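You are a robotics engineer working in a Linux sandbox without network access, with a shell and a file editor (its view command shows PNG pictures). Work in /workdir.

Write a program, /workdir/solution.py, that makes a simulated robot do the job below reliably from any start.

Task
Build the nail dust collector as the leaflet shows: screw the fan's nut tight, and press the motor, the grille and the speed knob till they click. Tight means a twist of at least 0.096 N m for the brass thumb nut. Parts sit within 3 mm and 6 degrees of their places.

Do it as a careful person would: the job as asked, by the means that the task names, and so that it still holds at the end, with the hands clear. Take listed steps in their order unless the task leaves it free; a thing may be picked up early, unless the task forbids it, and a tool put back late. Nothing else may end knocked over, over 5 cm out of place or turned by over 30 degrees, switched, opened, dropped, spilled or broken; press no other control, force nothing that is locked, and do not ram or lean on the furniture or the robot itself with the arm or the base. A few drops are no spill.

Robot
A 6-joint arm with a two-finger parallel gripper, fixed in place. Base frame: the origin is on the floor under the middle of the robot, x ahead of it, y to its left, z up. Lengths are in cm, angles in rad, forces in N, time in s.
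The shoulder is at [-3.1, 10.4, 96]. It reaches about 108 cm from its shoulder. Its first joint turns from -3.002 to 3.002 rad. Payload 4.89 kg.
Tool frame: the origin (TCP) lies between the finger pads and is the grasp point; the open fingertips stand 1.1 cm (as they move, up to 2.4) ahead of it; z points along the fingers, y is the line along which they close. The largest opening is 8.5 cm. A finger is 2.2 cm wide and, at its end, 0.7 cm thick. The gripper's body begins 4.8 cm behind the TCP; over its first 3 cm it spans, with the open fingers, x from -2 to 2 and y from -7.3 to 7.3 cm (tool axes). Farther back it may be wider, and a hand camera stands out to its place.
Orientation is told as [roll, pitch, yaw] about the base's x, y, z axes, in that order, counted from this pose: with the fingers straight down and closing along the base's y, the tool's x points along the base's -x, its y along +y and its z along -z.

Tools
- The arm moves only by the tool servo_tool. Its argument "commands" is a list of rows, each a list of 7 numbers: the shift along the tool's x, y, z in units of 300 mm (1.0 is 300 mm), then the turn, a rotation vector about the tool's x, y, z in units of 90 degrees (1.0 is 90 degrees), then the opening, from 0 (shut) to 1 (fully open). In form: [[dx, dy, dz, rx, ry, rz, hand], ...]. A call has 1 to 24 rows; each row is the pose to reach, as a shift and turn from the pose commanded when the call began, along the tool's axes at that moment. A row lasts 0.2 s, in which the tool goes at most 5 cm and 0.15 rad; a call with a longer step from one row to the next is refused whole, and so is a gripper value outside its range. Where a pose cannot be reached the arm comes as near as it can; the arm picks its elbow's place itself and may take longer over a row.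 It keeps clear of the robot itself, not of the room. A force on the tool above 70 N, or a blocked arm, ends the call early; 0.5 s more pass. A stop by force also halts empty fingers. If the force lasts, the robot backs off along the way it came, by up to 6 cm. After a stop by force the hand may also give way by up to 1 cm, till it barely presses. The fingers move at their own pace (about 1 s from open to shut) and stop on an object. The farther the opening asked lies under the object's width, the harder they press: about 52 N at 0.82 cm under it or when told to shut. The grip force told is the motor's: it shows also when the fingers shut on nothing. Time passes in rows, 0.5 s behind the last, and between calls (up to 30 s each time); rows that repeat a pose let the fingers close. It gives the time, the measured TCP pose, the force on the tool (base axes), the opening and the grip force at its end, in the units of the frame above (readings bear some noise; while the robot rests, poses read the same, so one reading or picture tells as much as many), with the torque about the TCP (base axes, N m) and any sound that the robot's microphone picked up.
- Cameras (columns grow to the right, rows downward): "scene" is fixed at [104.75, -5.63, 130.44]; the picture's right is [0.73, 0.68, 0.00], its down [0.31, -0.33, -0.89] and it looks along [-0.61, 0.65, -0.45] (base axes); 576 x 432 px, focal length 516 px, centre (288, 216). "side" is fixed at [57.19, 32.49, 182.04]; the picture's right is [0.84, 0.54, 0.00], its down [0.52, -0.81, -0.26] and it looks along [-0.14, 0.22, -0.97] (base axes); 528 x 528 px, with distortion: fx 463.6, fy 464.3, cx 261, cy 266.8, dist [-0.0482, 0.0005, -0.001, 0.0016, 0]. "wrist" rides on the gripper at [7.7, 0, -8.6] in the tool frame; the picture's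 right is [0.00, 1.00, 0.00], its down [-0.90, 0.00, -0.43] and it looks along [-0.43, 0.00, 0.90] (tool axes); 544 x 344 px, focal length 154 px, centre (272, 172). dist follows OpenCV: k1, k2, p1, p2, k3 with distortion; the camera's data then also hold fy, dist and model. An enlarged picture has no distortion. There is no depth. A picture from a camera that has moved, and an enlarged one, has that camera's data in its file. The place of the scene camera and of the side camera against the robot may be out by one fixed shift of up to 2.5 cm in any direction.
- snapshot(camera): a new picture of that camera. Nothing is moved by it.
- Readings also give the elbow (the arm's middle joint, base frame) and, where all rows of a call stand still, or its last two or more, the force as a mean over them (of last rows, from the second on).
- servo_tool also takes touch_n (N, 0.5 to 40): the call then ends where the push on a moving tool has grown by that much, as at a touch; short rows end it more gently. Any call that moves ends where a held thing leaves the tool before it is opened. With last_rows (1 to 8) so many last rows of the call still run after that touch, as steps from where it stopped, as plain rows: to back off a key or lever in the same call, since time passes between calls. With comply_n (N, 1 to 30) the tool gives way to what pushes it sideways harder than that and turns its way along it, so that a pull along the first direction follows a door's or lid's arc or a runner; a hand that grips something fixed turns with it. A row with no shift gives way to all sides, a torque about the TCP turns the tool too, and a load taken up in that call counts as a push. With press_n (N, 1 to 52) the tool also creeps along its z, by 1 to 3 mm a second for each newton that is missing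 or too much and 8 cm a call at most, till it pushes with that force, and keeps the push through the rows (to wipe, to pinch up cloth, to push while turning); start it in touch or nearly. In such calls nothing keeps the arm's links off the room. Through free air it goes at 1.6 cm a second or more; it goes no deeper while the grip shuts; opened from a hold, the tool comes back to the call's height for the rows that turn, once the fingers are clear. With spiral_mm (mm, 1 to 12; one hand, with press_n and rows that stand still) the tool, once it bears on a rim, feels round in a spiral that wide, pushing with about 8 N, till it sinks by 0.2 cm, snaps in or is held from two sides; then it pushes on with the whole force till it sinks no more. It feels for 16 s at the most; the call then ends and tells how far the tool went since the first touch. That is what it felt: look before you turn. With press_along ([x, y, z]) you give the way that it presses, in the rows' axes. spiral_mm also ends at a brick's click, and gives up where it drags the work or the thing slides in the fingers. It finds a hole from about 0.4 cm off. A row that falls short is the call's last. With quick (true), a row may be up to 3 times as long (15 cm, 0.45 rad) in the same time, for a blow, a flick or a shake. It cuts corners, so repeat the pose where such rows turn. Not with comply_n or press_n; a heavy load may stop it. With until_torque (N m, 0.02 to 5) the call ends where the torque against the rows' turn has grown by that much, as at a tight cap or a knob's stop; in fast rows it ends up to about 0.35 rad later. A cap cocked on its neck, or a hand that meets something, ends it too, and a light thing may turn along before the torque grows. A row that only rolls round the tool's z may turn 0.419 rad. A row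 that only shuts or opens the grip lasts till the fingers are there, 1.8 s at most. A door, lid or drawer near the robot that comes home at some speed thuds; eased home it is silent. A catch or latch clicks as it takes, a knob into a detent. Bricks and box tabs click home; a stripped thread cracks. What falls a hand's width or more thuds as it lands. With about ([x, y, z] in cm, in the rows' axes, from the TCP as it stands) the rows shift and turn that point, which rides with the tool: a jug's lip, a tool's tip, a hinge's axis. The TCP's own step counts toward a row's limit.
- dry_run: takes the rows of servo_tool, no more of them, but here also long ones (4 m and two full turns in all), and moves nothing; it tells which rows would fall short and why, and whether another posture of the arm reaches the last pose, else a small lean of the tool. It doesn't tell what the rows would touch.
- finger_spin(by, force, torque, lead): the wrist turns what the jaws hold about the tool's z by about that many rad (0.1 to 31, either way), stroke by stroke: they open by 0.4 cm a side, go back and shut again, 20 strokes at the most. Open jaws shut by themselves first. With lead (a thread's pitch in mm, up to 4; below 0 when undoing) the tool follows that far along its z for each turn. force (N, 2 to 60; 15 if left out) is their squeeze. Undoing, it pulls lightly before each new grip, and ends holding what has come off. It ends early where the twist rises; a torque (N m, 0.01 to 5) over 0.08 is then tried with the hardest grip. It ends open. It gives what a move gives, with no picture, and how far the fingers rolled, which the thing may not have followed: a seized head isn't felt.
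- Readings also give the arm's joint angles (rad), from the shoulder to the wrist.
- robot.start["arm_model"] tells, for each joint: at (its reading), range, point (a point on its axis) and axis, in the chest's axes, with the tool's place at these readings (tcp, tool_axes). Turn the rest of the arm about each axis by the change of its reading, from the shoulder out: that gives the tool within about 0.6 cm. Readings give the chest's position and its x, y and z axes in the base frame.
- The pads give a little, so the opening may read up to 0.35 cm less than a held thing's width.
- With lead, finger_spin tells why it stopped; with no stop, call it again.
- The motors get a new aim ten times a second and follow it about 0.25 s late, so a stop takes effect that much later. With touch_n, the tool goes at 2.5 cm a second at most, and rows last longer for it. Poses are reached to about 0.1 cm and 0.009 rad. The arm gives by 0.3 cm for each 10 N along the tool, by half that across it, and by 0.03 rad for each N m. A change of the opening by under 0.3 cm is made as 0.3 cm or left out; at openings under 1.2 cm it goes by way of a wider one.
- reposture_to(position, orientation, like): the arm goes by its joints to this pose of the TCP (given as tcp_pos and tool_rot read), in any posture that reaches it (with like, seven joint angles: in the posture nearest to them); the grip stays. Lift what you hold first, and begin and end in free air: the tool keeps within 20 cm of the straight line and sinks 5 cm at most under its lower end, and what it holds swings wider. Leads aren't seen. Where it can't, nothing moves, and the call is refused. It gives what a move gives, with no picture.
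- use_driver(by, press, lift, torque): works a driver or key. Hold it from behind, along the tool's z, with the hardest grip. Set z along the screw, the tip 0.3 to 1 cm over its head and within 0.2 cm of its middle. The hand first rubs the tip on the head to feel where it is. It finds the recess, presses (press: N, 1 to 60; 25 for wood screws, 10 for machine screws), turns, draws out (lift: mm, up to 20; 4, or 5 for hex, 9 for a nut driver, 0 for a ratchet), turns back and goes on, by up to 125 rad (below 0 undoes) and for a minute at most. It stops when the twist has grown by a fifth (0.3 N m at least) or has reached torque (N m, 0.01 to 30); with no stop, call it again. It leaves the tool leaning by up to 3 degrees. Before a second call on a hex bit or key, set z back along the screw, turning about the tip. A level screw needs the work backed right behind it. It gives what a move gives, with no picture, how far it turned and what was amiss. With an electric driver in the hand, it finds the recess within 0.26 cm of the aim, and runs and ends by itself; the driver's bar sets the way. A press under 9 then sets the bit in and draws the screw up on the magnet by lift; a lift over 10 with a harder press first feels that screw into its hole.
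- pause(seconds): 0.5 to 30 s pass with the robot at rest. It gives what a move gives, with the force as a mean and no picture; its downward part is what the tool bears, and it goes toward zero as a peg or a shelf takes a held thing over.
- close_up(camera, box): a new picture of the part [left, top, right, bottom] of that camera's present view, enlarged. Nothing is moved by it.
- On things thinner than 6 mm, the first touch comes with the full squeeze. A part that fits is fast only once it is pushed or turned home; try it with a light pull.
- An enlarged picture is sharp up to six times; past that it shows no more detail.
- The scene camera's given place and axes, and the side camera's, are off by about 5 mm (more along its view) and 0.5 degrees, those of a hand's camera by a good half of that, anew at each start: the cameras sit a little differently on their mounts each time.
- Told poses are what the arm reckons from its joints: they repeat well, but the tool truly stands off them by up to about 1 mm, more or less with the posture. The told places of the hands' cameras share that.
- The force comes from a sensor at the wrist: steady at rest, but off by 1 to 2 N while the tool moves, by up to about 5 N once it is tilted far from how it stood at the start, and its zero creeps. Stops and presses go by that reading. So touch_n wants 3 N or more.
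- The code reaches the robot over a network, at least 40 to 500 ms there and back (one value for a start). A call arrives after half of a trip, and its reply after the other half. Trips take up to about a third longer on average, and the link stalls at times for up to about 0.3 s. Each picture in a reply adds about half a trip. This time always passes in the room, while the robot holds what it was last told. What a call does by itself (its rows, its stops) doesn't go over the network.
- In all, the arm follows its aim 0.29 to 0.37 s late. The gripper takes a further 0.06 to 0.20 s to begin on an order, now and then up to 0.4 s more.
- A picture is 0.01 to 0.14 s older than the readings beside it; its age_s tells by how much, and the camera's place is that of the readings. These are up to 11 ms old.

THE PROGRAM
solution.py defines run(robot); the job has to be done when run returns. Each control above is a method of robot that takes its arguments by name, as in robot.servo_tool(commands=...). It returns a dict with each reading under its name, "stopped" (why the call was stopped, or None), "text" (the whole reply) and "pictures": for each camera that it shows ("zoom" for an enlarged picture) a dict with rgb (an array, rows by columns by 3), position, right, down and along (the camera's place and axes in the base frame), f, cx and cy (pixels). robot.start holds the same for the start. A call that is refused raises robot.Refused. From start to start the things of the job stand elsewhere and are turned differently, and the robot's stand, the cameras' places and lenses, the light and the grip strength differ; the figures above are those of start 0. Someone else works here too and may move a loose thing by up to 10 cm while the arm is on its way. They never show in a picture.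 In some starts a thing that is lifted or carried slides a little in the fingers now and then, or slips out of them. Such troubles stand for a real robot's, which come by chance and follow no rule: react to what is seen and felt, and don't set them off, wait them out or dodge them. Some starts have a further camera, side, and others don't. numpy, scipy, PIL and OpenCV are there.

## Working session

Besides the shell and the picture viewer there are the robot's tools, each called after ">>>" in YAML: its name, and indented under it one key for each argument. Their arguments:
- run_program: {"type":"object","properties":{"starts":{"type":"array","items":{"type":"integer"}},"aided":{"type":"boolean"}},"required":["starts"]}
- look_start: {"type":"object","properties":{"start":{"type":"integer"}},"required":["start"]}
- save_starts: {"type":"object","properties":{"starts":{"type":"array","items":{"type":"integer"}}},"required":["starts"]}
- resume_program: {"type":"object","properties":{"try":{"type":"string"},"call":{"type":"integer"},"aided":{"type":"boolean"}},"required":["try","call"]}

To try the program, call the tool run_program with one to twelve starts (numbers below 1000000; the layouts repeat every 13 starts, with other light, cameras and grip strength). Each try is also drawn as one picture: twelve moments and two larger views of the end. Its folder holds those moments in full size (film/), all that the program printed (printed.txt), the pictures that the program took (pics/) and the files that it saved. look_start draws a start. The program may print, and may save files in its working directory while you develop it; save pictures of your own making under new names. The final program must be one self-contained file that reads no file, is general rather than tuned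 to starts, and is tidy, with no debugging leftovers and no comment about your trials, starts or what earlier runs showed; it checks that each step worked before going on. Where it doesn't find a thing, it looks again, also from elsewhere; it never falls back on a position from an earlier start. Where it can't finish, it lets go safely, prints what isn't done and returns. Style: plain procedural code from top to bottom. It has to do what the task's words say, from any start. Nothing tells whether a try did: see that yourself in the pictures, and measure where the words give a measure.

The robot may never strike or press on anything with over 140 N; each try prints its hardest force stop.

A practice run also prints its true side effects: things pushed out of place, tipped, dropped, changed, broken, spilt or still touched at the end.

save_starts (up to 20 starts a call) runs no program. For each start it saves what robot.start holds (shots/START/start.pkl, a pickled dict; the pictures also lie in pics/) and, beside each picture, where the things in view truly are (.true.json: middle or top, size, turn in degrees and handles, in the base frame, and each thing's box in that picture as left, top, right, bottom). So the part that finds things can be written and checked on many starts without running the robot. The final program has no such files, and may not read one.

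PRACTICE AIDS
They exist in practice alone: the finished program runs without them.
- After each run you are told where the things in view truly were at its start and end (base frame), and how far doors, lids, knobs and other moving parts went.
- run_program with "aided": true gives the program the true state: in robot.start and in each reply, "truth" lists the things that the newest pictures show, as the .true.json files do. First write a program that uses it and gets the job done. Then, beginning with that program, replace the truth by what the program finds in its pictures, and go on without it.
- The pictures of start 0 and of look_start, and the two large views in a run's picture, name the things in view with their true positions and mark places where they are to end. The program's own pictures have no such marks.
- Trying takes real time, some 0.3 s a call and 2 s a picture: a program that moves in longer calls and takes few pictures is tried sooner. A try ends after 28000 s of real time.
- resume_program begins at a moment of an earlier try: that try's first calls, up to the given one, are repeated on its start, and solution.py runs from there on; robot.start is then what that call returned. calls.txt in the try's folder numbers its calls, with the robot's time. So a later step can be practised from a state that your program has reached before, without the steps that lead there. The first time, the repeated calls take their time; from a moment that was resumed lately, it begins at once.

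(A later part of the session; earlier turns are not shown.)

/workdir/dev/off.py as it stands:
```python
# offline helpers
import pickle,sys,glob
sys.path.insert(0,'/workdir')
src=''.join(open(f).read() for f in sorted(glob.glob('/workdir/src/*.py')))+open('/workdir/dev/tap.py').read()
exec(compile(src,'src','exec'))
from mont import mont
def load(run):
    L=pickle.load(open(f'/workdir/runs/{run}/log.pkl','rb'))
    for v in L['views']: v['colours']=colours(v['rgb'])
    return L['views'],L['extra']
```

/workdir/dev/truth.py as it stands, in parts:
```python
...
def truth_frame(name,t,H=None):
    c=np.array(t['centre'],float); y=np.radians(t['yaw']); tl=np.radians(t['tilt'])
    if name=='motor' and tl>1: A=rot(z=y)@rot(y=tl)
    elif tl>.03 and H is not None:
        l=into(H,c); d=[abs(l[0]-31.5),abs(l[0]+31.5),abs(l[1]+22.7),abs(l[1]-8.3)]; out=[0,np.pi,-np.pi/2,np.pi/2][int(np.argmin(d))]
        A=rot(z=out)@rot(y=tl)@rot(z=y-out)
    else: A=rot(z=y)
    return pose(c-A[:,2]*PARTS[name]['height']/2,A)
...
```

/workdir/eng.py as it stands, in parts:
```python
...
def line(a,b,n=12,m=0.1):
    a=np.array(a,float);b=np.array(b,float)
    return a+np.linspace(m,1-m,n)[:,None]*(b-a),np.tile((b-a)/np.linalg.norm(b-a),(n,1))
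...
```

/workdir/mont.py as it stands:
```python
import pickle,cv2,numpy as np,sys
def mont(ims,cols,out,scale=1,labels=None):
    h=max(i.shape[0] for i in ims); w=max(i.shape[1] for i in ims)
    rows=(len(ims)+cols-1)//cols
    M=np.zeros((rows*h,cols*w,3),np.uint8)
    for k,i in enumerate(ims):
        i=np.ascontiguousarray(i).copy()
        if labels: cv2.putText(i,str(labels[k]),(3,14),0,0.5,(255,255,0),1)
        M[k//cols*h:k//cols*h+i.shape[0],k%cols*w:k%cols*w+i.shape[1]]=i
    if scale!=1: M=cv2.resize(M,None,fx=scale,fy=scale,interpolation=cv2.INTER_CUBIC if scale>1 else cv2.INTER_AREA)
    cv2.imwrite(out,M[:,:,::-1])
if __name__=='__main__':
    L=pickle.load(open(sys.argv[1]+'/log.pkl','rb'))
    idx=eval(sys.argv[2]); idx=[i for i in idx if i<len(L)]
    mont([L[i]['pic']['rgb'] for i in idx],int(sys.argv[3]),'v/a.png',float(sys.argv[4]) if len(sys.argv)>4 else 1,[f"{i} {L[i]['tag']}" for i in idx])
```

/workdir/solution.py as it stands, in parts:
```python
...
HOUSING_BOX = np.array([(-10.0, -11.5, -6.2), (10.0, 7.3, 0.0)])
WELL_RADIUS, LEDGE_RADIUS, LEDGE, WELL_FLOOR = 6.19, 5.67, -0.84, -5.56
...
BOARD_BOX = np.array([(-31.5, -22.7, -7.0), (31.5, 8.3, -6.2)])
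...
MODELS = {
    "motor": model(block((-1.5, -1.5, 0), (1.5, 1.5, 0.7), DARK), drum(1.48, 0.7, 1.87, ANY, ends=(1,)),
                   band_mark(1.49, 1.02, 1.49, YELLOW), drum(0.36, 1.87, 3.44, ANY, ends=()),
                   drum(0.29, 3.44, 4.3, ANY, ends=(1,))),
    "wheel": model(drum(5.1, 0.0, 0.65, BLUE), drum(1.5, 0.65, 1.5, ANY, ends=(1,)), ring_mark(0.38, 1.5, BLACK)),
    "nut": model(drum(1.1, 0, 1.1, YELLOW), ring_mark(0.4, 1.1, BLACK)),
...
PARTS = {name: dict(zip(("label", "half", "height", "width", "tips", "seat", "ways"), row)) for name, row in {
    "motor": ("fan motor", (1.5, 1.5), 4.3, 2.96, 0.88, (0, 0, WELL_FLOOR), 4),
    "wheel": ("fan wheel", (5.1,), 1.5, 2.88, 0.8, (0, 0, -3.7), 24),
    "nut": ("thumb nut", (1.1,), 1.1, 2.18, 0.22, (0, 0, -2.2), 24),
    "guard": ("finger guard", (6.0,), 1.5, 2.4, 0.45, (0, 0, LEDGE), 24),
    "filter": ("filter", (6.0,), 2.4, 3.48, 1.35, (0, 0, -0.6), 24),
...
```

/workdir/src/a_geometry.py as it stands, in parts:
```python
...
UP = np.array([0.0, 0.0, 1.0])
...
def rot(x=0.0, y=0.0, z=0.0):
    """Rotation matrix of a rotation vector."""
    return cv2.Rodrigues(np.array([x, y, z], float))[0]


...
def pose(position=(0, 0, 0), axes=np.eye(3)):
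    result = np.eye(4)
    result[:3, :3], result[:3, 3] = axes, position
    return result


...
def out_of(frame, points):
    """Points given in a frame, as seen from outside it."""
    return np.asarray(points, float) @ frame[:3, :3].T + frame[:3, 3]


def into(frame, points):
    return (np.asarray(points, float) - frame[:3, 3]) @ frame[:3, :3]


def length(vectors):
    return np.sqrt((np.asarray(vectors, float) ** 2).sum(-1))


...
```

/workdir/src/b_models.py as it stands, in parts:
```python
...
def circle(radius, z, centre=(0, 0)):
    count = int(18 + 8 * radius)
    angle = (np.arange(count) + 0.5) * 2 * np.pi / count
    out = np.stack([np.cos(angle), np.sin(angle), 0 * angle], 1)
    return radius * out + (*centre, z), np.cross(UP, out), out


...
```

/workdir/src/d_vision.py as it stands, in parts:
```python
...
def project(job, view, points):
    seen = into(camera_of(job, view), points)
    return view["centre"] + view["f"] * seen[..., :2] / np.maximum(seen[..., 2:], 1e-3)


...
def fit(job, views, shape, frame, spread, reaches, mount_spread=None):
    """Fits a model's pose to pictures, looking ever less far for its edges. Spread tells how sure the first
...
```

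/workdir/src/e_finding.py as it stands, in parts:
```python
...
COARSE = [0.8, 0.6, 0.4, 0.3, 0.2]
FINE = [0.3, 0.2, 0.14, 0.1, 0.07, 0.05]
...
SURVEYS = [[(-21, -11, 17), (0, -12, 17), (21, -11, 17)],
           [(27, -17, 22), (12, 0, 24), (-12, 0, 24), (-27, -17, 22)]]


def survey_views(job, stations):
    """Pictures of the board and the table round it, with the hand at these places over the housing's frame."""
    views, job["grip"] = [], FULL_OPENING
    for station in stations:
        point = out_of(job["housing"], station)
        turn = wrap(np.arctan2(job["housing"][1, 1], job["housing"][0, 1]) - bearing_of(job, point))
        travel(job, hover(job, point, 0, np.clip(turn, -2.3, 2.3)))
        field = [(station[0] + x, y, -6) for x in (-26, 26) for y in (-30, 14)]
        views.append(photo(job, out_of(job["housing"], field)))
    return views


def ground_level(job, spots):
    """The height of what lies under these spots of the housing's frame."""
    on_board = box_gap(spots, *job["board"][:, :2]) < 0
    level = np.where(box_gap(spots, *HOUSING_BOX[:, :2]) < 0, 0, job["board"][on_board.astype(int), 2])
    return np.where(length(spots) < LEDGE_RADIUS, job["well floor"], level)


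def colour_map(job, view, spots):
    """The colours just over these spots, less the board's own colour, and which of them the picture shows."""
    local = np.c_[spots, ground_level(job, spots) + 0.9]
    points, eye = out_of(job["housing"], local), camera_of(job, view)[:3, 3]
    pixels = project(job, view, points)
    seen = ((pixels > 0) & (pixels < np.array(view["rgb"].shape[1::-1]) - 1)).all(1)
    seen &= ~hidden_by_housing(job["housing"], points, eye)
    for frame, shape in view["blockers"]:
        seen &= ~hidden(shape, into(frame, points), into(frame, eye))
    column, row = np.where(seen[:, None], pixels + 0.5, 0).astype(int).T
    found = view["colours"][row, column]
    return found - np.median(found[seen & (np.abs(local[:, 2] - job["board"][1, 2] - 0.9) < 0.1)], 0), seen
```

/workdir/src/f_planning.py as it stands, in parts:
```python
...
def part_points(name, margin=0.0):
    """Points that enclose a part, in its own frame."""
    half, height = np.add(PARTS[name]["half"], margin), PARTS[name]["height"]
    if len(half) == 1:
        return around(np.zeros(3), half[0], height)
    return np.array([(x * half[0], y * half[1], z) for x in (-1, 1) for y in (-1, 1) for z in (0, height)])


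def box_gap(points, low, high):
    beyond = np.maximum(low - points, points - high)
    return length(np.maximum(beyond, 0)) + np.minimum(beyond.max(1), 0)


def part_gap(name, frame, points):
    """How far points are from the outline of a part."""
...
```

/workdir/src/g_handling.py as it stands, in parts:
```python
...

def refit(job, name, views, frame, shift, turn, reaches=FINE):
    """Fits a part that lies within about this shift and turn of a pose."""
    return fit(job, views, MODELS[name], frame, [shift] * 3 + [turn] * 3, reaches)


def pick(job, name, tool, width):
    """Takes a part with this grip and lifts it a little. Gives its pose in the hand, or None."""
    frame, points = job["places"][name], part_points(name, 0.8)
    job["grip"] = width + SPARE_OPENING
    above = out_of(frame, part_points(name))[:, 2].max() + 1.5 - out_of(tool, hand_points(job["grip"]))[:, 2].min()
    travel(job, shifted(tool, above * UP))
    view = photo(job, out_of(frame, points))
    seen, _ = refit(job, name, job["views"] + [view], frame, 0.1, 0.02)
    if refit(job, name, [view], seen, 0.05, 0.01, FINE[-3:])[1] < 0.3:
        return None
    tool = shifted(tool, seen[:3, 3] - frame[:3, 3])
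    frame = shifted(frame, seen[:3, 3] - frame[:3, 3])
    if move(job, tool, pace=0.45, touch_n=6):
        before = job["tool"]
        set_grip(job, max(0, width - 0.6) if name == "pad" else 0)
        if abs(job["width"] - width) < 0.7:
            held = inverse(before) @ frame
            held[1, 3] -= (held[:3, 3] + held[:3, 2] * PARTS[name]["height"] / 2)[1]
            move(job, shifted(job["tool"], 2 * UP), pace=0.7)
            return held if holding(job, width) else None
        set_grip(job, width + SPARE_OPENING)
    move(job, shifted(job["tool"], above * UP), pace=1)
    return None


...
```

View /workdir/v/a.png

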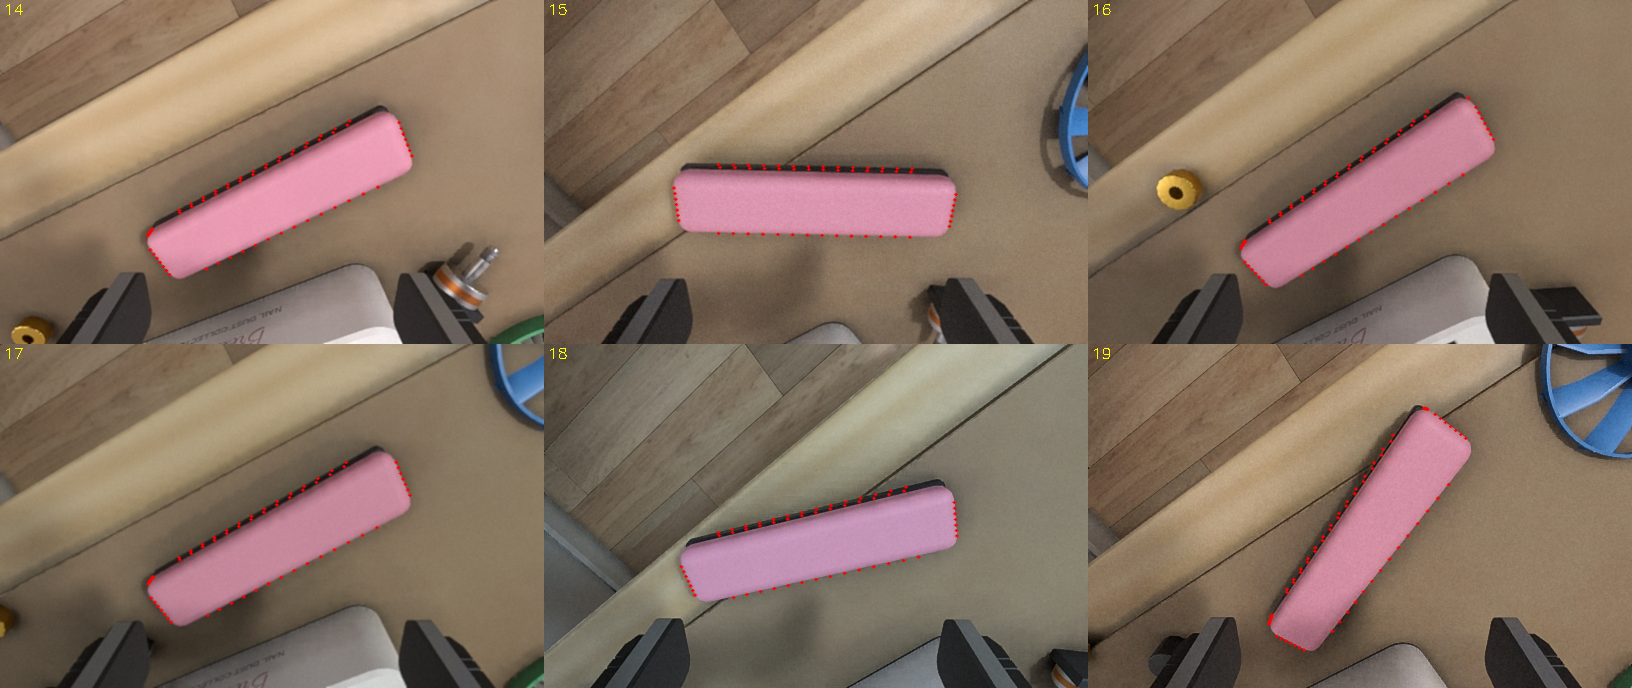

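```bash
cd /workdir && cat > /tmp/t6.py <<'EOF'
exec(open('/workdir/dev/off.py').read()); exec(open('/workdir/dev/truth.py').read())
ims=[];lab=[]
for st in (16,20,23):
    V,E=load(f'012_start{st}'); job={'mount':E['mount'],'housing':E['H'],'board':BOARD_BOX,'well floor':WELL_FLOOR}
    W=[v for v in V if v.get('phase')=='survey']
    for v in W: ims.append(v['rgb']); lab.append(str(st))
mont(ims,3,'/workdir/v/a.png',1,lab)
EOF
python3 /tmp/t6.py
```

```text
(no output)
```

View /workdir/v/a.png

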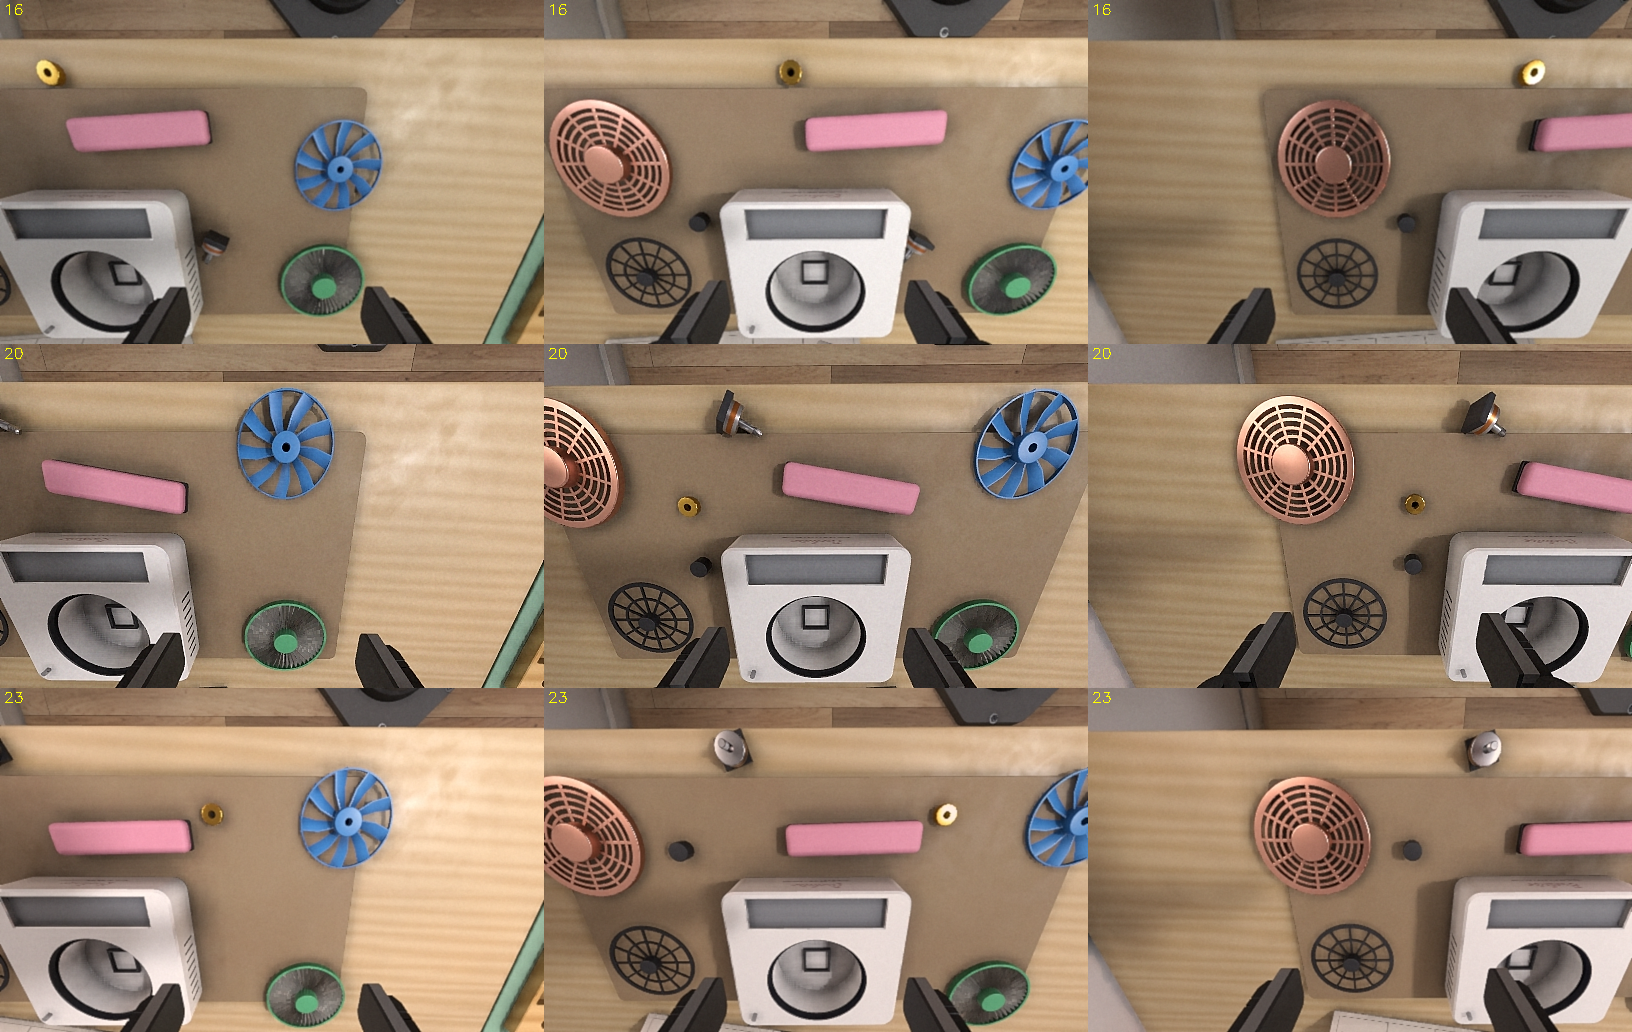

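```bash
cd /workdir && cat >> src/e_finding.py <<'EOF'


def likely_spots(job, views, name):
    """The places in the housing's frame where the colours look most like this part, with their merit."""
    colour, spread, rings = LOOKS[name]
    grid = np.dstack(np.meshgrid(np.arange(-46, 46, CELL), np.arange(-29, 18, CELL)))
    spots, total, count = grid.reshape(-1, 2), 0, 0
    for view in views:
        if "map" not in view:
            view["map"] = colour_map(job, view, spots)
        found, seen = view["map"]
        total, count = total + seen * np.exp(-length((found - colour) / spread) ** 2 / 2), count + seen
    likeness = (total / np.maximum(count, 1)).reshape(grid.shape[:2])
    radius, merit = length(np.dstack(np.mgrid[-40:41, -40:41]) * CELL), 0
    for inner, outer, weight in rings:
        ring = (inner <= radius) & (radius < outer)
        merit = merit + weight * cv2.filter2D(likeness, -1, ring / ring.sum()).ravel()
    points = out_of(job["housing"], np.c_[spots, ground_level(job, spots) + 0.9])
    merit[box_gap(spots, *HOUSING_BOX[:, :2]) < 0] *= 0.5
    for other, frame in job["places"].items():
        if other != name:
            merit[part_gap(other, frame, points) < 0.5] *= 0.3
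    best = []
    for _ in range(3):
        best.append((spots[merit.argmax()], merit.max()))
        merit[length(spots - best[-1][0]) < PARTS[name]["half"][0] + 2] = -1
    return [(spot, value) for spot, value in best if value > 0.4 * max(best[0][1], 0.1)]


def attitudes(name):
    """The ways in which a part is apt to stand, lean or lie."""
    def round_about(count, tilt, roll=0.0):
        return [rot(z=2 * np.pi * step / count) @ rot(y=tilt) @ rot(z=roll) for step in range(count)]
    return {"motor": round_about(12, 0)[:3] + round_about(12, np.pi / 2) + round_about(12, 1.7, np.pi / 4),
            "nut": round_about(1, 0) + round_about(6, 0.65) + round_about(8, np.pi / 2)[:4],
            "knob": round_about(1, 0) + round_about(8, np.pi / 2)[:4],
            "pad": round_about(24, 0)[:12]}.get(name, round_about(1, 0))


def refit(job, name, views, frame, shift, turn, reaches=FINE):
    """Fits a part that lies within about this shift and turn of a pose."""
    return fit(job, views, MODELS[name], frame, [shift] * 3 + [turn] * 3, reaches)


def recognise(job, name, views, spot):
    """The pose of a part near a spot of the housing's frame, however it lies there, and the quality of the fit."""
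    level, tries = ground_level(job, spot[None])[0], []
    for axes in attitudes(name):
        middle, lowest = axes[:, 2] * PARTS[name]["height"] * 0.4, (part_points(name) @ axes.T)[:, 2].min()
        guess = job["housing"] @ pose((*(spot - middle[:2]), level - lowest), axes)
        tries.append(fit(job, views, MODELS[name], guess, [1, 1, 0.3, 0.1, 0.1, 0.2], [1.2] + COARSE))
    tries = sorted(tries, key=lambda result: -result[1])[:4]
    return max((refit(job, name, views, frame, 0.5, 0.15, COARSE[2:] + FINE) for frame, _ in tries),
               key=lambda result: result[1])
EOF
python3 - <<'EOF'
s=open('/workdir/src/e_finding.py').read()
s=s.replace('''           [(27, -17, 22), (12, 0, 24), (-12, 0, 24), (-27, -17, 22)]]
''','''           [(27, -17, 22), (12, 0, 24), (-12, 0, 24), (-27, -17, 22)]]
CELL = 0.25

# Each part's colour against the board's, its spread, and rings (inner and outer radius, weight) that tell
# where the colour is and is not. The large parts come first.
LOOKS = {
    "wheel": ((0.09, -0.95, 0), (0.3, 0.3, 0.2), [(0, 5.2, 1), (5.8, 7, -1)]),
    "filter": ((-0.03, -0.48, -0.34), (0.2, 0.2, 0.12), [(0, 1.7, 1), (5.6, 6.2, 0.5), (2.6, 5, -1)]),
    "grille": ((0.06, 0.12, 0.1), (0.25, 0.15, 0.05), [(0, 6.5, 1), (7, 8, -1)]),
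    "pad": ((0.2, -0.08, 0.24), (0.2, 0.15, 0.07), [(0, 7.5, 3), (7.8, 9, -3)]),
    "guard": ((-0.3, -0.3, 0.04), (0.13, 0.13, 0.08), [(0, 1.2, 0.4), (5.4, 6, 1), (6.4, 7.2, -1)]),
    "nut": ((0, 0.55, -0.2), (0.3, 0.2, 0.1), [(0, 1.1, 1), (1.7, 2.6, -1)]),
    "knob": ((-0.27, -0.31, 0.03), (0.11, 0.1, 0.08), [(0, 1.1, 1), (1.7, 2.6, -1)]),
    "motor": ((-0.12, -0.25, 0.03), (0.35, 0.13, 0.08), [(0, 1.7, 1), (2.8, 3.8, -1)]),
}
''')
open('/workdir/src/e_finding.py','w').write(s)
s=open('/workdir/src/g_handling.py').read()
a=s.index('def refit'); b=s.index('def pick')
open('/workdir/src/g_handling.py','w').write(s[:a]+s[b:])
EOF
cat > /tmp/t7.py <<'EOF'
exec(open('/workdir/dev/off.py').read()); exec(open('/workdir/dev/truth.py').read())
import time
for st in (14,15,16,17,18,19,20,22,23,24,25):
    V,E=load(f'012_start{st}'); job={'mount':E['mount'],'housing':E['H'],'board':BOARD_BOX,'well floor':WELL_FLOOR,'places':{}}
    W=[v for v in V if v.get('phase')=='survey']; line=[]; t=time.time()
    for name in LOOKS:
        c=into(E['H'],E['T'][name]['centre']); C=likely_spots(job,W,name); R=[recognise(job,name,W,s) for s,m in C]
        best=max(range(len(C)),key=lambda i:R[i][1]+C[i][1]); job['places'][name]=R[best][0]
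        e=length(out_of(R[best][0],PARTS[name]['height']/2*UP)-E['T'][name]['centre'])
        line.append(f"{name}[e{e:.1f}] "+','.join(f"{'*' if length(s-c[:2])<2 else ''}{m:.2f}/{r[1]:.2f}" for (s,m),r in zip(C,R)))
    print(st,' | '.join(line),round(time.time()-t,1))
EOF
python3 /tmp/t7.py
```

```text
14 wheel[e0.2] *0.50/0.68 | filter[e0.1] *1.01/0.79 | grille[e0.2] *0.65/0.91 | pad[e0.1] *0.80/0.71 | guard[e0.1] *0.62/0.93,0.29/0.14 | nut[e0.2] *0.74/0.82 | knob[e0.3] *0.66/0.92,0.27/0.62 | motor[e52.6] 0.63/0.47,0.48/0.32,0.48/0.33 2.8
15 wheel[e0.3] *0.52/0.66 | filter[e0.2] *0.89/0.80 | grille[e0.2] *0.49/0.81 | pad[e0.1] *0.79/0.75 | guard[e0.3] *0.59/0.92,0.31/0.11,0.26/0.13 | nut[e0.4] *0.74/0.80 | knob[e0.3] *0.67/0.82,0.51/0.46,0.38/0.46 | motor[e55.0] 0.64/0.44,0.56/0.52,0.50/0.61 3.0
16 wheel[e0.3] *0.51/0.70 | filter[e0.2] *0.94/0.82 | grille[e0.3] *0.60/0.91 | pad[e0.3] *0.79/0.76 | guard[e0.4] *0.63/0.94,0.27/0.15,0.27/0.09 | nut[e0.5] *0.49/0.73 | knob[e0.3] *0.67/0.92,0.43/0.36,0.39/0.71 | motor[e30.4] 0.83/0.59,0.53/0.58,0.48/0.54 3.0
17 wheel[e0.3] *0.49/0.66 | filter[e0.3] *0.96/0.72 | grille[e0.2] *0.66/0.86 | pad[e0.2] *0.79/0.80 | guard[e0.2] *0.58/0.93,0.28/0.14 | nut[e0.3] *0.77/0.76 | knob[e0.1] *0.72/0.85 | motor[e31.9] 0.48/0.29,0.46/0.47,0.44/0.37 2.8
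18 wheel[e0.4] *0.51/0.66 | filter[e0.1] 0.80/0.83 | grille[e0.1] *0.55/0.88 | pad[e0.2] *0.76/0.86 | guard[e0.3] *0.71/0.94,0.30/0.12 | nut[e0.3] *0.71/0.82 | knob[e0.2] *0.74/0.92,0.51/0.44,0.32/0.25 | motor[e31.3] 0.70/0.59,0.51/0.50,0.48/0.35 3.1
19 wheel[e0.2] *0.47/0.72 | filter[e0.2] *0.93/0.85 | grille[e0.2] *0.57/0.90 | pad[e0.2] *0.78/0.73 | guard[e0.2] *0.67/0.93,0.27/0.15 | nut[e0.2] *0.59/0.88 | knob[e0.3] *0.54/0.93,0.43/0.38,0.39/0.39 | motor[e45.4] 0.67/0.50,0.51/0.49,0.49/0.37 3.0
20 wheel[e0.3] *0.46/0.77 | filter[e0.1] *0.92/0.88 | grille[e0.2] *0.46/0.86 | pad[e0.2] *0.78/0.81 | guard[e0.2] *0.76/0.96 | nut[e0.2] *0.67/0.88 | knob[e0.2] *0.66/0.96,0.35/0.48 | motor[e27.1] 0.64/0.46,0.50/0.30,0.48/0.32 3.0
22 wheel[e0.2] *0.50/0.65 | filter[e0.2] *0.90/0.77 | grille[e0.3] *0.65/0.87 | pad[e0.2] *0.76/0.76 | guard[e0.4] *0.60/0.92,0.25/0.05 | nut[e0.4] *0.77/0.75 | knob[e0.3] *0.54/0.80,0.39/0.46,0.39/0.42 | motor[e50.6] 0.72/0.48,0.70/0.50,0.52/0.29 3.1
23 wheel[e0.2] *0.48/0.70 | filter[e0.2] *0.88/0.82 | grille[e0.2] *0.61/0.89 | pad[e0.2] *0.77/0.81 | guard[e0.2] *0.61/0.95,0.30/0.14,0.28/0.05 | nut[e0.3] *0.36/0.76 | knob[e0.2] *0.75/0.91,0.49/0.48,0.48/0.32 | motor[e0.3] 0.70/0.48,0.66/0.50,*0.60/0.78 3.2
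24 wheel[e0.3] *0.48/0.74 | filter[e0.1] *0.91/0.82 | grille[e0.1] *0.59/0.89 | pad[e0.2] *0.80/0.83 | guard[e0.2] *0.69/0.96 | nut[e0.1] *0.62/0.88 | knob[e0.2] *0.65/0.94,0.50/0.47,0.45/0.44 | motor[e45.3] 0.63/0.50,0.50/0.43,0.48/0.28 2.9
25 wheel[e0.3] *0.50/0.69 | filter[e0.3] *0.89/0.77 | grille[e0.2] *0.58/0.83 | pad[e0.2] *0.79/0.78 | guard[e0.3] *0.67/0.94,0.32/0.09 | nut[e0.3] *0.39/0.72 | knob[e0.2] *0.58/0.86,0.50/0.52,0.46/0.43 | motor[e39.1] 0.64/0.49,0.53/0.54,0.52/0.60 3.0
```

```bash
cd /workdir && cat > /tmp/t8.py <<'EOF'
exec(open('/workdir/dev/off.py').read()); exec(open('/workdir/dev/truth.py').read())
ims=[];lab=[]
for st in (14,16,18,20):
    V,E=load(f'012_start{st}'); job={'mount':E['mount'],'housing':E['H'],'board':BOARD_BOX,'well floor':WELL_FLOOR,'places':{}}
    W=[v for v in V if v.get('phase')=='survey']
    C=likely_spots(job,W,'motor'); colour,spread,_=LOOKS['motor']
    tot=sum(v['map'][0]*v['map'][1][:,None] for v in W)/np.maximum(sum(v['map'][1] for v in W),1)[:,None]
    L=sum(np.exp(-length((v['map'][0]-colour)/spread)**2/2)*v['map'][1] for v in W)/np.maximum(sum(v['map'][1] for v in W),1)
    sh=(188,368)
    a=np.clip(128+tot.reshape(*sh,3)*250,0,255).astype(np.uint8)[::-1]; b=np.dstack([(L.reshape(sh)*255).astype(np.uint8)[::-1]]*3).copy()
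    for s,m in C: cv2.circle(b,(int((s[0]+46)*4),int(187-(s[1]+29)*4)),9,(255,0,0))
    ims+=[a,b]; lab+=[st,st]
mont(ims,2,'/workdir/v/a.png',1.7,lab)
EOF
python3 /tmp/t8.py
```

```text
(no output)
```

View /workdir/v/a.png

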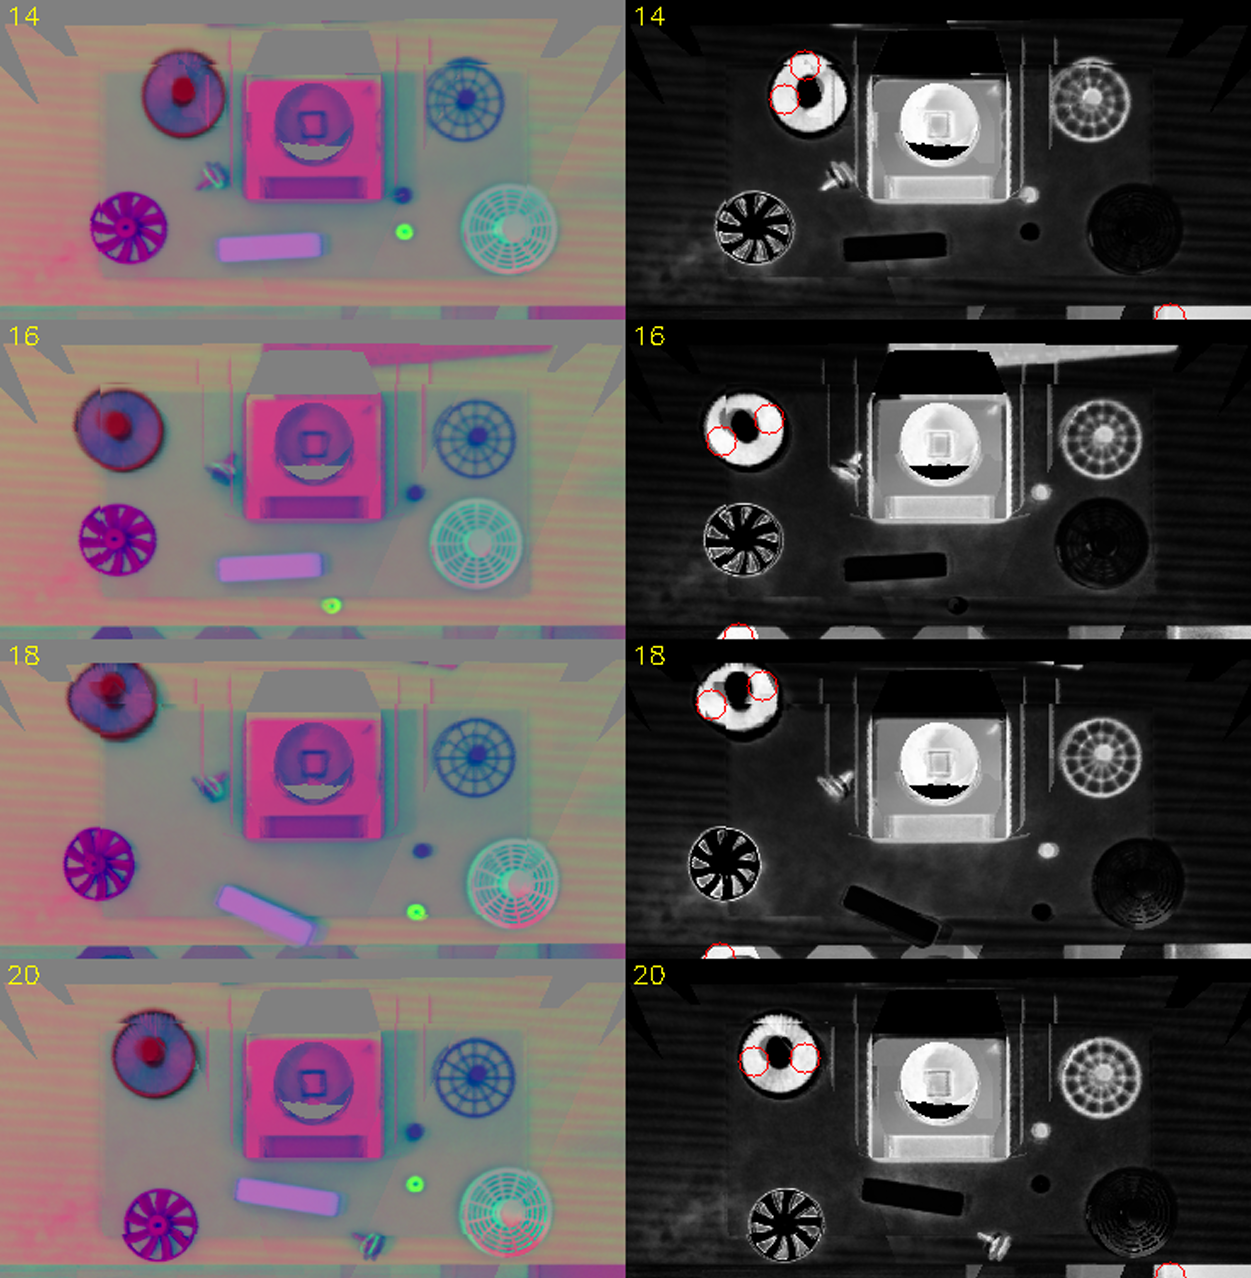

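```bash
cd /workdir && python3 - <<'EOF'
s=open('/workdir/src/e_finding.py').read()
a=s.index('def likely_spots'); b=s.index('def attitudes')
s=s[:a]+'''def likeness(maps, colour, spread, rings):
    """How much of a colour there is in these rings round each spot of the grid, weighted and summed."""
    total = sum(seen * np.exp(-length((found - colour) / spread) ** 2 / 2) for found, seen in maps)
    share = (total / np.maximum(sum(seen for _, seen in maps), 1)).reshape(GRID.shape[:2])
    radius = length(np.dstack(np.mgrid[-40:41, -40:41]) * CELL)
    masks = [((inner <= radius) & (radius < outer), weight) for inner, outer, weight in rings]
    return cv2.filter2D(share, -1, sum(mask * weight / mask.sum() for mask, weight in masks)).ravel()


def likely_spots(job, maps, name):
    """The places in the housing's frame where the colours look most like this part, with their merit."""
    spots, size = GRID.reshape(-1, 2), PARTS[name]["half"][0]
    merit = likeness(maps, *LOOKS[name]) * (0.1 + likeness(maps, *GROUND_COLOUR, [(size + 1, size + 2, 1)]))
    points = out_of(job["housing"], np.c_[spots, ground_level(job, spots) + 0.9])
    for other, frame in job["places"].items():
        if other != name:
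            merit[part_gap(other, frame, points) < 0.5] *= 0.3
    best = []
    for _ in range(3):
        best.append((spots[merit.argmax()], merit.max()))
        merit[length(spots - best[-1][0]) < size + 2] = -1
    return [(spot, value) for spot, value in best if value > 0.4 * max(best[0][1], 0.05)]


'''+s[b:]
s=s.replace('''CELL = 0.25
''','''CELL = 0.25
GRID = np.dstack(np.meshgrid(np.arange(-46, 46, CELL), np.arange(-32, 18, CELL)))
GROUND_COLOUR = ((0.04, 0, 0), (0.25, 0.12, 0.06))
''')
s=s.replace('''def colour_map(job, view, spots):
    """The colours just over these spots, less the board's own colour, and which of them the picture shows."""
''','''def colour_map(job, view):
    """The colours just over the spots of the grid, less the board's own, and which of them the picture shows."""
    spots = GRID.reshape(-1, 2)
''')
open('/workdir/src/e_finding.py','w').write(s)
EOF
sed -i "s/C=likely_spots(job,W,name)/C=likely_spots(job,M,name)/; s/line=\[\]; t=time.time()/line=[]; t=time.time(); M=[colour_map(job,v) for v in W]/" /tmp/t7.py; python3 /tmp/t7.py
```

```text
14 wheel[e0.2] *0.51/0.68 | filter[e0.1] *0.91/0.78 | grille[e0.2] *0.64/0.91 | pad[e0.1] *0.67/0.71 | guard[e0.1] *0.60/0.93,0.24/0.14 | nut[e0.2] *0.79/0.82 | knob[e0.3] *0.56/0.92 | motor[e0.7] 0.35/0.38,*0.27/0.63,0.24/0.31 2.8
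15 wheel[e0.3] *0.48/0.66 | filter[e0.2] *0.73/0.80 | grille[e0.2] *0.49/0.81 | pad[e0.1] *0.74/0.75 | guard[e0.3] *0.55/0.92,0.26/0.13 | nut[e0.4] *0.74/0.80 | knob[e0.3] *0.69/0.82 | motor[e0.1] *0.33/0.85,0.32/0.52,0.30/0.50 2.7
16 wheel[e0.3] *0.50/0.70 | filter[e0.2] *0.79/0.82 | grille[e0.3] *0.63/0.91 | pad[e0.3] *0.63/0.77 | guard[e0.4] *0.60/0.94 | nut[e0.5] *0.47/0.73 | knob[e0.3] *0.57/0.92,0.27/0.56 | motor[e54.8] 0.33/0.42,0.29/0.50,0.27/0.40 2.8
17 wheel[e0.3] *0.49/0.66 | filter[e0.3] *0.91/0.72 | grille[e0.2] *0.65/0.86 | pad[e0.3] *0.66/0.70 | guard[e0.2] *0.54/0.93 | nut[e0.3] *0.81/0.76 | knob[e0.1] *0.75/0.85 | motor[e31.9] 0.29/0.41,0.27/0.32,0.23/0.26 2.8
18 wheel[e0.4] *0.48/0.66 | filter[e0.1] *0.37/0.83 | grille[e0.1] *0.55/0.88 | pad[e0.2] *0.63/0.79 | guard[e0.3] *0.68/0.94 | nut[e0.3] *0.73/0.82 | knob[e0.2] *0.79/0.92 | motor[e0.1] 0.30/0.42,0.28/0.35,*0.27/0.87 2.8
19 wheel[e0.2] *0.43/0.72 | filter[e0.2] *0.86/0.85 | grille[e0.2] *0.56/0.90 | pad[e0.2] *0.70/0.73 | guard[e0.2] *0.65/0.93 | nut[e0.2] *0.60/0.88 | knob[e0.3] *0.56/0.93 | motor[e0.4] *0.29/0.75,0.29/0.44,0.27/0.38 2.8
20 wheel[e0.3] *0.46/0.77 | filter[e0.1] *0.85/0.88 | grille[e0.2] *0.43/0.86 | pad[e0.2] *0.58/0.81 | guard[e0.2] *0.75/0.96 | nut[e0.2] *0.72/0.88 | knob[e0.2] *0.56/0.96,0.30/0.48 | motor[e0.9] *0.37/0.54,0.34/0.39,0.26/0.30 2.9
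22 wheel[e0.2] *0.51/0.65 | filter[e0.2] *0.87/0.77 | grille[e0.3] *0.66/0.87 | pad[e0.2] *0.67/0.76 | guard[e0.4] *0.58/0.92 | nut[e0.4] *0.82/0.75 | knob[e0.3] *0.55/0.80 | motor[e54.1] 0.31/0.28,0.30/0.42,0.29/0.37 2.7
23 wheel[e0.2] *0.45/0.70 | filter[e0.2] *0.75/0.82 | grille[e0.2] *0.60/0.89 | pad[e0.2] *0.56/0.81 | guard[e0.2] *0.59/0.95,0.24/0.14 | nut[e0.3] *0.36/0.76 | knob[e0.2] *0.81/0.91 | motor[e0.3] *0.58/0.78,0.31/0.39,0.29/0.30 2.8
24 wheel[e0.3] *0.47/0.74 | filter[e0.1] *0.86/0.83 | grille[e0.1] *0.58/0.89 | pad[e0.2] *0.71/0.83 | guard[e0.2] *0.66/0.96 | nut[e0.1] *0.62/0.88 | knob[e0.2] *0.55/0.94,0.23/0.46 | motor[e47.3] 0.30/0.41,0.28/0.58,0.27/0.29 2.7
25 wheel[e0.3] *0.49/0.69 | filter[e0.2] *0.70/0.78 | grille[e0.2] *0.57/0.83 | pad[e0.2] *0.63/0.78 | guard[e0.3] *0.62/0.94 | nut[e0.3] *0.42/0.72 | knob[e0.2] *0.57/0.86,0.25/0.49 | motor[e40.0] 0.32/0.50,0.31/0.54,0.29/0.50 2.7
```

```bash
cd /workdir && cat > /tmp/t9.py <<'EOF'
exec(open('/workdir/dev/off.py').read()); exec(open('/workdir/dev/truth.py').read())
ims=[];lab=[]
for st in (14,15,16,17,18,19,20,22,23,24,25):
    V,E=load(f'012_start{st}'); job={'mount':E['mount'],'housing':E['H'],'board':BOARD_BOX,'well floor':WELL_FLOOR}
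    job['places']={n:truth_frame(n,E['T'][n],E['H']) for n in PARTS}
    W=[v for v in V if v.get('phase')=='survey']; M=[colour_map(job,v) for v in W]
    C=likely_spots(job,M,'motor'); c=into(E['H'],E['T']['motor']['centre'])
    print(st,c[:2],[(tuple(s.tolist()),round(m,2)) for s,m in C])
    for v in W:
        u=project(job,v,np.array(E['T']['motor']['centre']))
        if 20<u[0]<524 and 20<u[1]<324 and len(ims)<30:
            x,y=u.astype(int); ims.append(cv2.copyMakeBorder(v['rgb'],30,30,30,30,0)[y:y+60,x:x+60]); lab.append('')
mont(ims,10,'/workdir/v/a.png',2.6)
EOF
python3 /tmp/t9.py
```

```text
14 [-15.289  -8.953] [((33.75, -28.5), np.float64(0.35)), ((-14.75, -8.0), np.float64(0.27)), ((37.25, -28.5), np.float64(0.24))]
15 [-16.33   -8.094] [((-17.0, -8.5), np.float64(0.33)), ((35.25, -28.5), np.float64(0.32)), ((-33.25, -28.5), np.float64(0.3))]
16 [-12.992  -3.842] [((-30.0, -28.5), np.float64(0.33)), ((35.5, -28.5), np.float64(0.29)), ((44.75, -28.5), np.float64(0.27))]
17 [  6.63  -15.091] [((35.0, -28.25), np.float64(0.29)), ((40.0, -28.5), np.float64(0.27)), ((15.25, -14.75), np.float64(0.23))]
18 [-14.375  -3.462] [((-32.5, -28.5), np.float64(0.3)), ((42.5, -28.25), np.float64(0.28)), ((-15.0, -3.75), np.float64(0.27))]
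19 [ 11.306 -17.596] [((11.0, -16.75), np.float64(0.29)), ((-32.0, -28.75), np.float64(0.29)), ((42.5, -28.5), np.float64(0.27))]
20 [  7.57 -23.49] [((8.5, -24.0), np.float64(0.37)), ((34.0, -28.5), np.float64(0.34)), ((37.5, -28.5), np.float64(0.26))]
22 [14.361 -2.833] [((39.75, -28.25), np.float64(0.31)), ((-33.25, -28.5), np.float64(0.3)), ((-27.75, -28.5), np.float64(0.29))]
23 [  8.714 -25.145] [((8.5, -25.25), np.float64(0.58)), ((-29.0, -28.5), np.float64(0.31)), ((36.25, -28.75), np.float64(0.29))]
24 [ 13.158 -14.303] [((-28.75, -28.75), np.float64(0.3)), ((-32.25, -28.75), np.float64(0.28)), ((36.75, -28.5), np.float64(0.27))]
25 [  5.48 -24.07] [((35.0, -28.5), np.float64(0.32)), ((-33.75, -28.5), np.float64(0.31)), ((45.75, -28.25), np.float64(0.29))]
```

View /workdir/v/a.png

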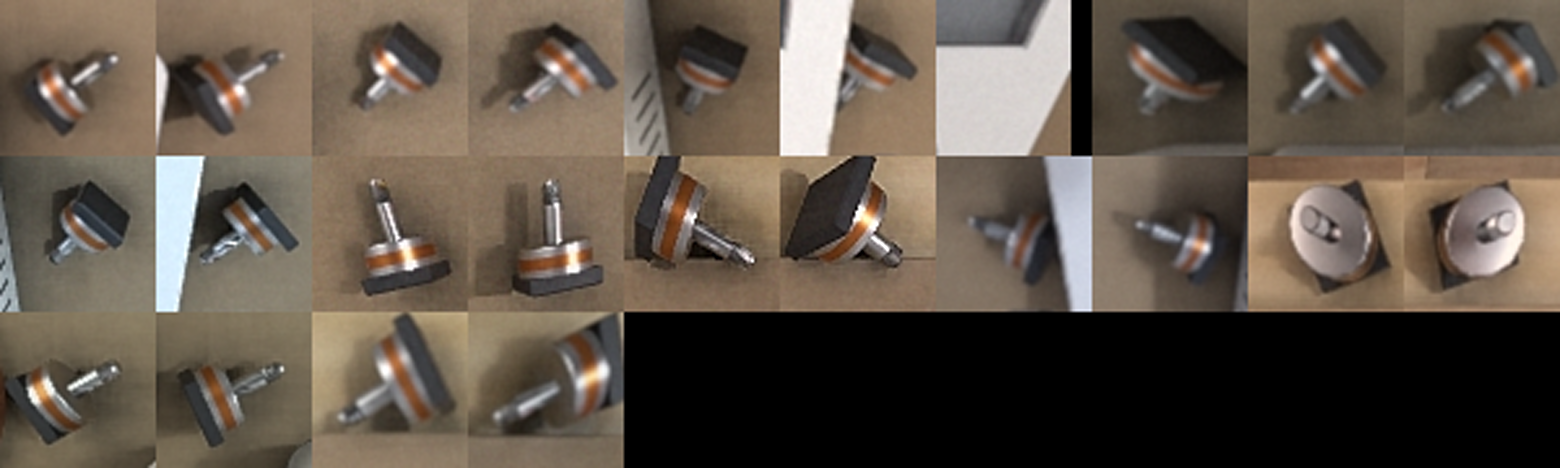

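```bash
cd /workdir && sed -i 's/np.arange(-32, 18, CELL)/np.arange(-27.25, 18, CELL)/; s/    return cv2.filter2D(share, -1, sum(mask \* weight \/ mask.sum() for mask, weight in masks)).ravel()/    kernel = sum(mask * weight \/ mask.sum() for mask, weight in masks)\n    return cv2.filter2D(share, -1, kernel, borderType=cv2.BORDER_CONSTANT).ravel()/' src/e_finding.py && python3 /tmp/t7.py
```

```text
14 wheel[e0.2] *0.51/0.68 | filter[e0.1] *0.91/0.78 | grille[e0.2] *0.64/0.91 | pad[e0.1] *0.63/0.72 | guard[e0.1] *0.60/0.93,0.24/0.14 | nut[e0.2] *0.79/0.82 | knob[e0.3] *0.56/0.92 | motor[e0.7] *0.27/0.63,0.14/0.33,0.12/0.35 3.0
15 wheel[e0.3] *0.48/0.66 | filter[e0.2] *0.73/0.80 | grille[e0.2] *0.49/0.81 | pad[e0.1] *0.65/0.84 | guard[e0.3] *0.55/0.92,0.26/0.13 | nut[e0.4] *0.74/0.80 | knob[e0.3] *0.69/0.82 | motor[e0.1] *0.33/0.85,0.21/0.30 2.4
16 wheel[e0.3] *0.50/0.70 | filter[e0.2] *0.79/0.82 | grille[e0.3] *0.63/0.91 | pad[e0.3] *0.62/0.71 | guard[e0.4] *0.60/0.94 | nut[e0.5] *0.47/0.73 | knob[e0.3] *0.57/0.92,0.27/0.56 | motor[e0.2] *0.23/0.79,0.21/0.60,0.19/0.57 2.9
17 wheel[e0.3] *0.43/0.66 | filter[e0.3] *0.91/0.72 | grille[e0.2] *0.65/0.86 | pad[e0.2] *0.62/0.80 | guard[e0.2] *0.54/0.93 | nut[e0.3] *0.81/0.76 | knob[e0.1] *0.75/0.85 | motor[e0.1] 0.23/0.26,*0.18/0.80,0.12/0.29 3.1
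18 wheel[e0.4] *0.48/0.66 | filter[e0.1] *0.37/0.83 | grille[e0.1] *0.55/0.88 | pad[e0.2] *0.55/0.80 | guard[e0.3] *0.68/0.94 | nut[e0.3] *0.73/0.82 | knob[e0.2] *0.79/0.92 | motor[e0.1] *0.27/0.87,0.21/0.31,0.12/0.34 2.9
19 wheel[e0.2] *0.43/0.72 | filter[e0.2] *0.86/0.85 | grille[e0.2] *0.56/0.90 | pad[e0.2] *0.63/0.73 | guard[e0.2] *0.65/0.93 | nut[e0.2] *0.60/0.88 | knob[e0.3] *0.56/0.93 | motor[e0.4] *0.29/0.75,0.21/0.34,0.12/0.30 3.0
20 wheel[e0.3] *0.42/0.77 | filter[e0.1] *0.85/0.88 | grille[e0.2] *0.43/0.86 | pad[e0.2] *0.58/0.81 | guard[e0.2] *0.75/0.96 | nut[e0.2] *0.72/0.88 | knob[e0.2] *0.56/0.96,0.29/0.62 | motor[e0.9] *0.37/0.54,0.19/0.38 2.4
22 wheel[e0.2] *0.51/0.65 | filter[e0.2] *0.87/0.77 | grille[e0.3] *0.66/0.87 | pad[e0.2] *0.56/0.76 | guard[e0.4] *0.58/0.92 | nut[e0.4] *0.82/0.75 | knob[e0.3] *0.55/0.80 | motor[e0.4] 0.21/0.64,0.19/0.22,*0.19/0.71 2.9
23 wheel[e0.2] *0.45/0.70 | filter[e0.2] *0.75/0.82 | grille[e0.2] *0.60/0.89 | pad[e0.2] *0.56/0.81 | guard[e0.2] *0.59/0.95,0.24/0.14 | nut[e0.3] *0.36/0.76 | knob[e0.2] *0.81/0.91 | motor[e0.3] *0.48/0.78,0.28/0.50,0.22/0.36 2.9
24 wheel[e0.3] *0.47/0.74 | filter[e0.1] *0.86/0.83 | grille[e0.1] *0.58/0.89 | pad[e0.2] *0.65/0.83 | guard[e0.2] *0.66/0.96 | nut[e0.1] *0.62/0.88 | knob[e0.2] *0.55/0.94 | motor[e0.1] *0.27/0.86,0.17/0.35,0.15/0.77 2.8
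25 wheel[e0.3] *0.49/0.69 | filter[e0.2] *0.70/0.78 | grille[e0.2] *0.57/0.83 | pad[e0.2] *0.63/0.82 | guard[e0.3] *0.62/0.94 | nut[e0.3] *0.42/0.72 | knob[e0.2] *0.57/0.86 | motor[e0.2] *0.29/0.79,0.29/0.64,0.20/0.34 3.0
```

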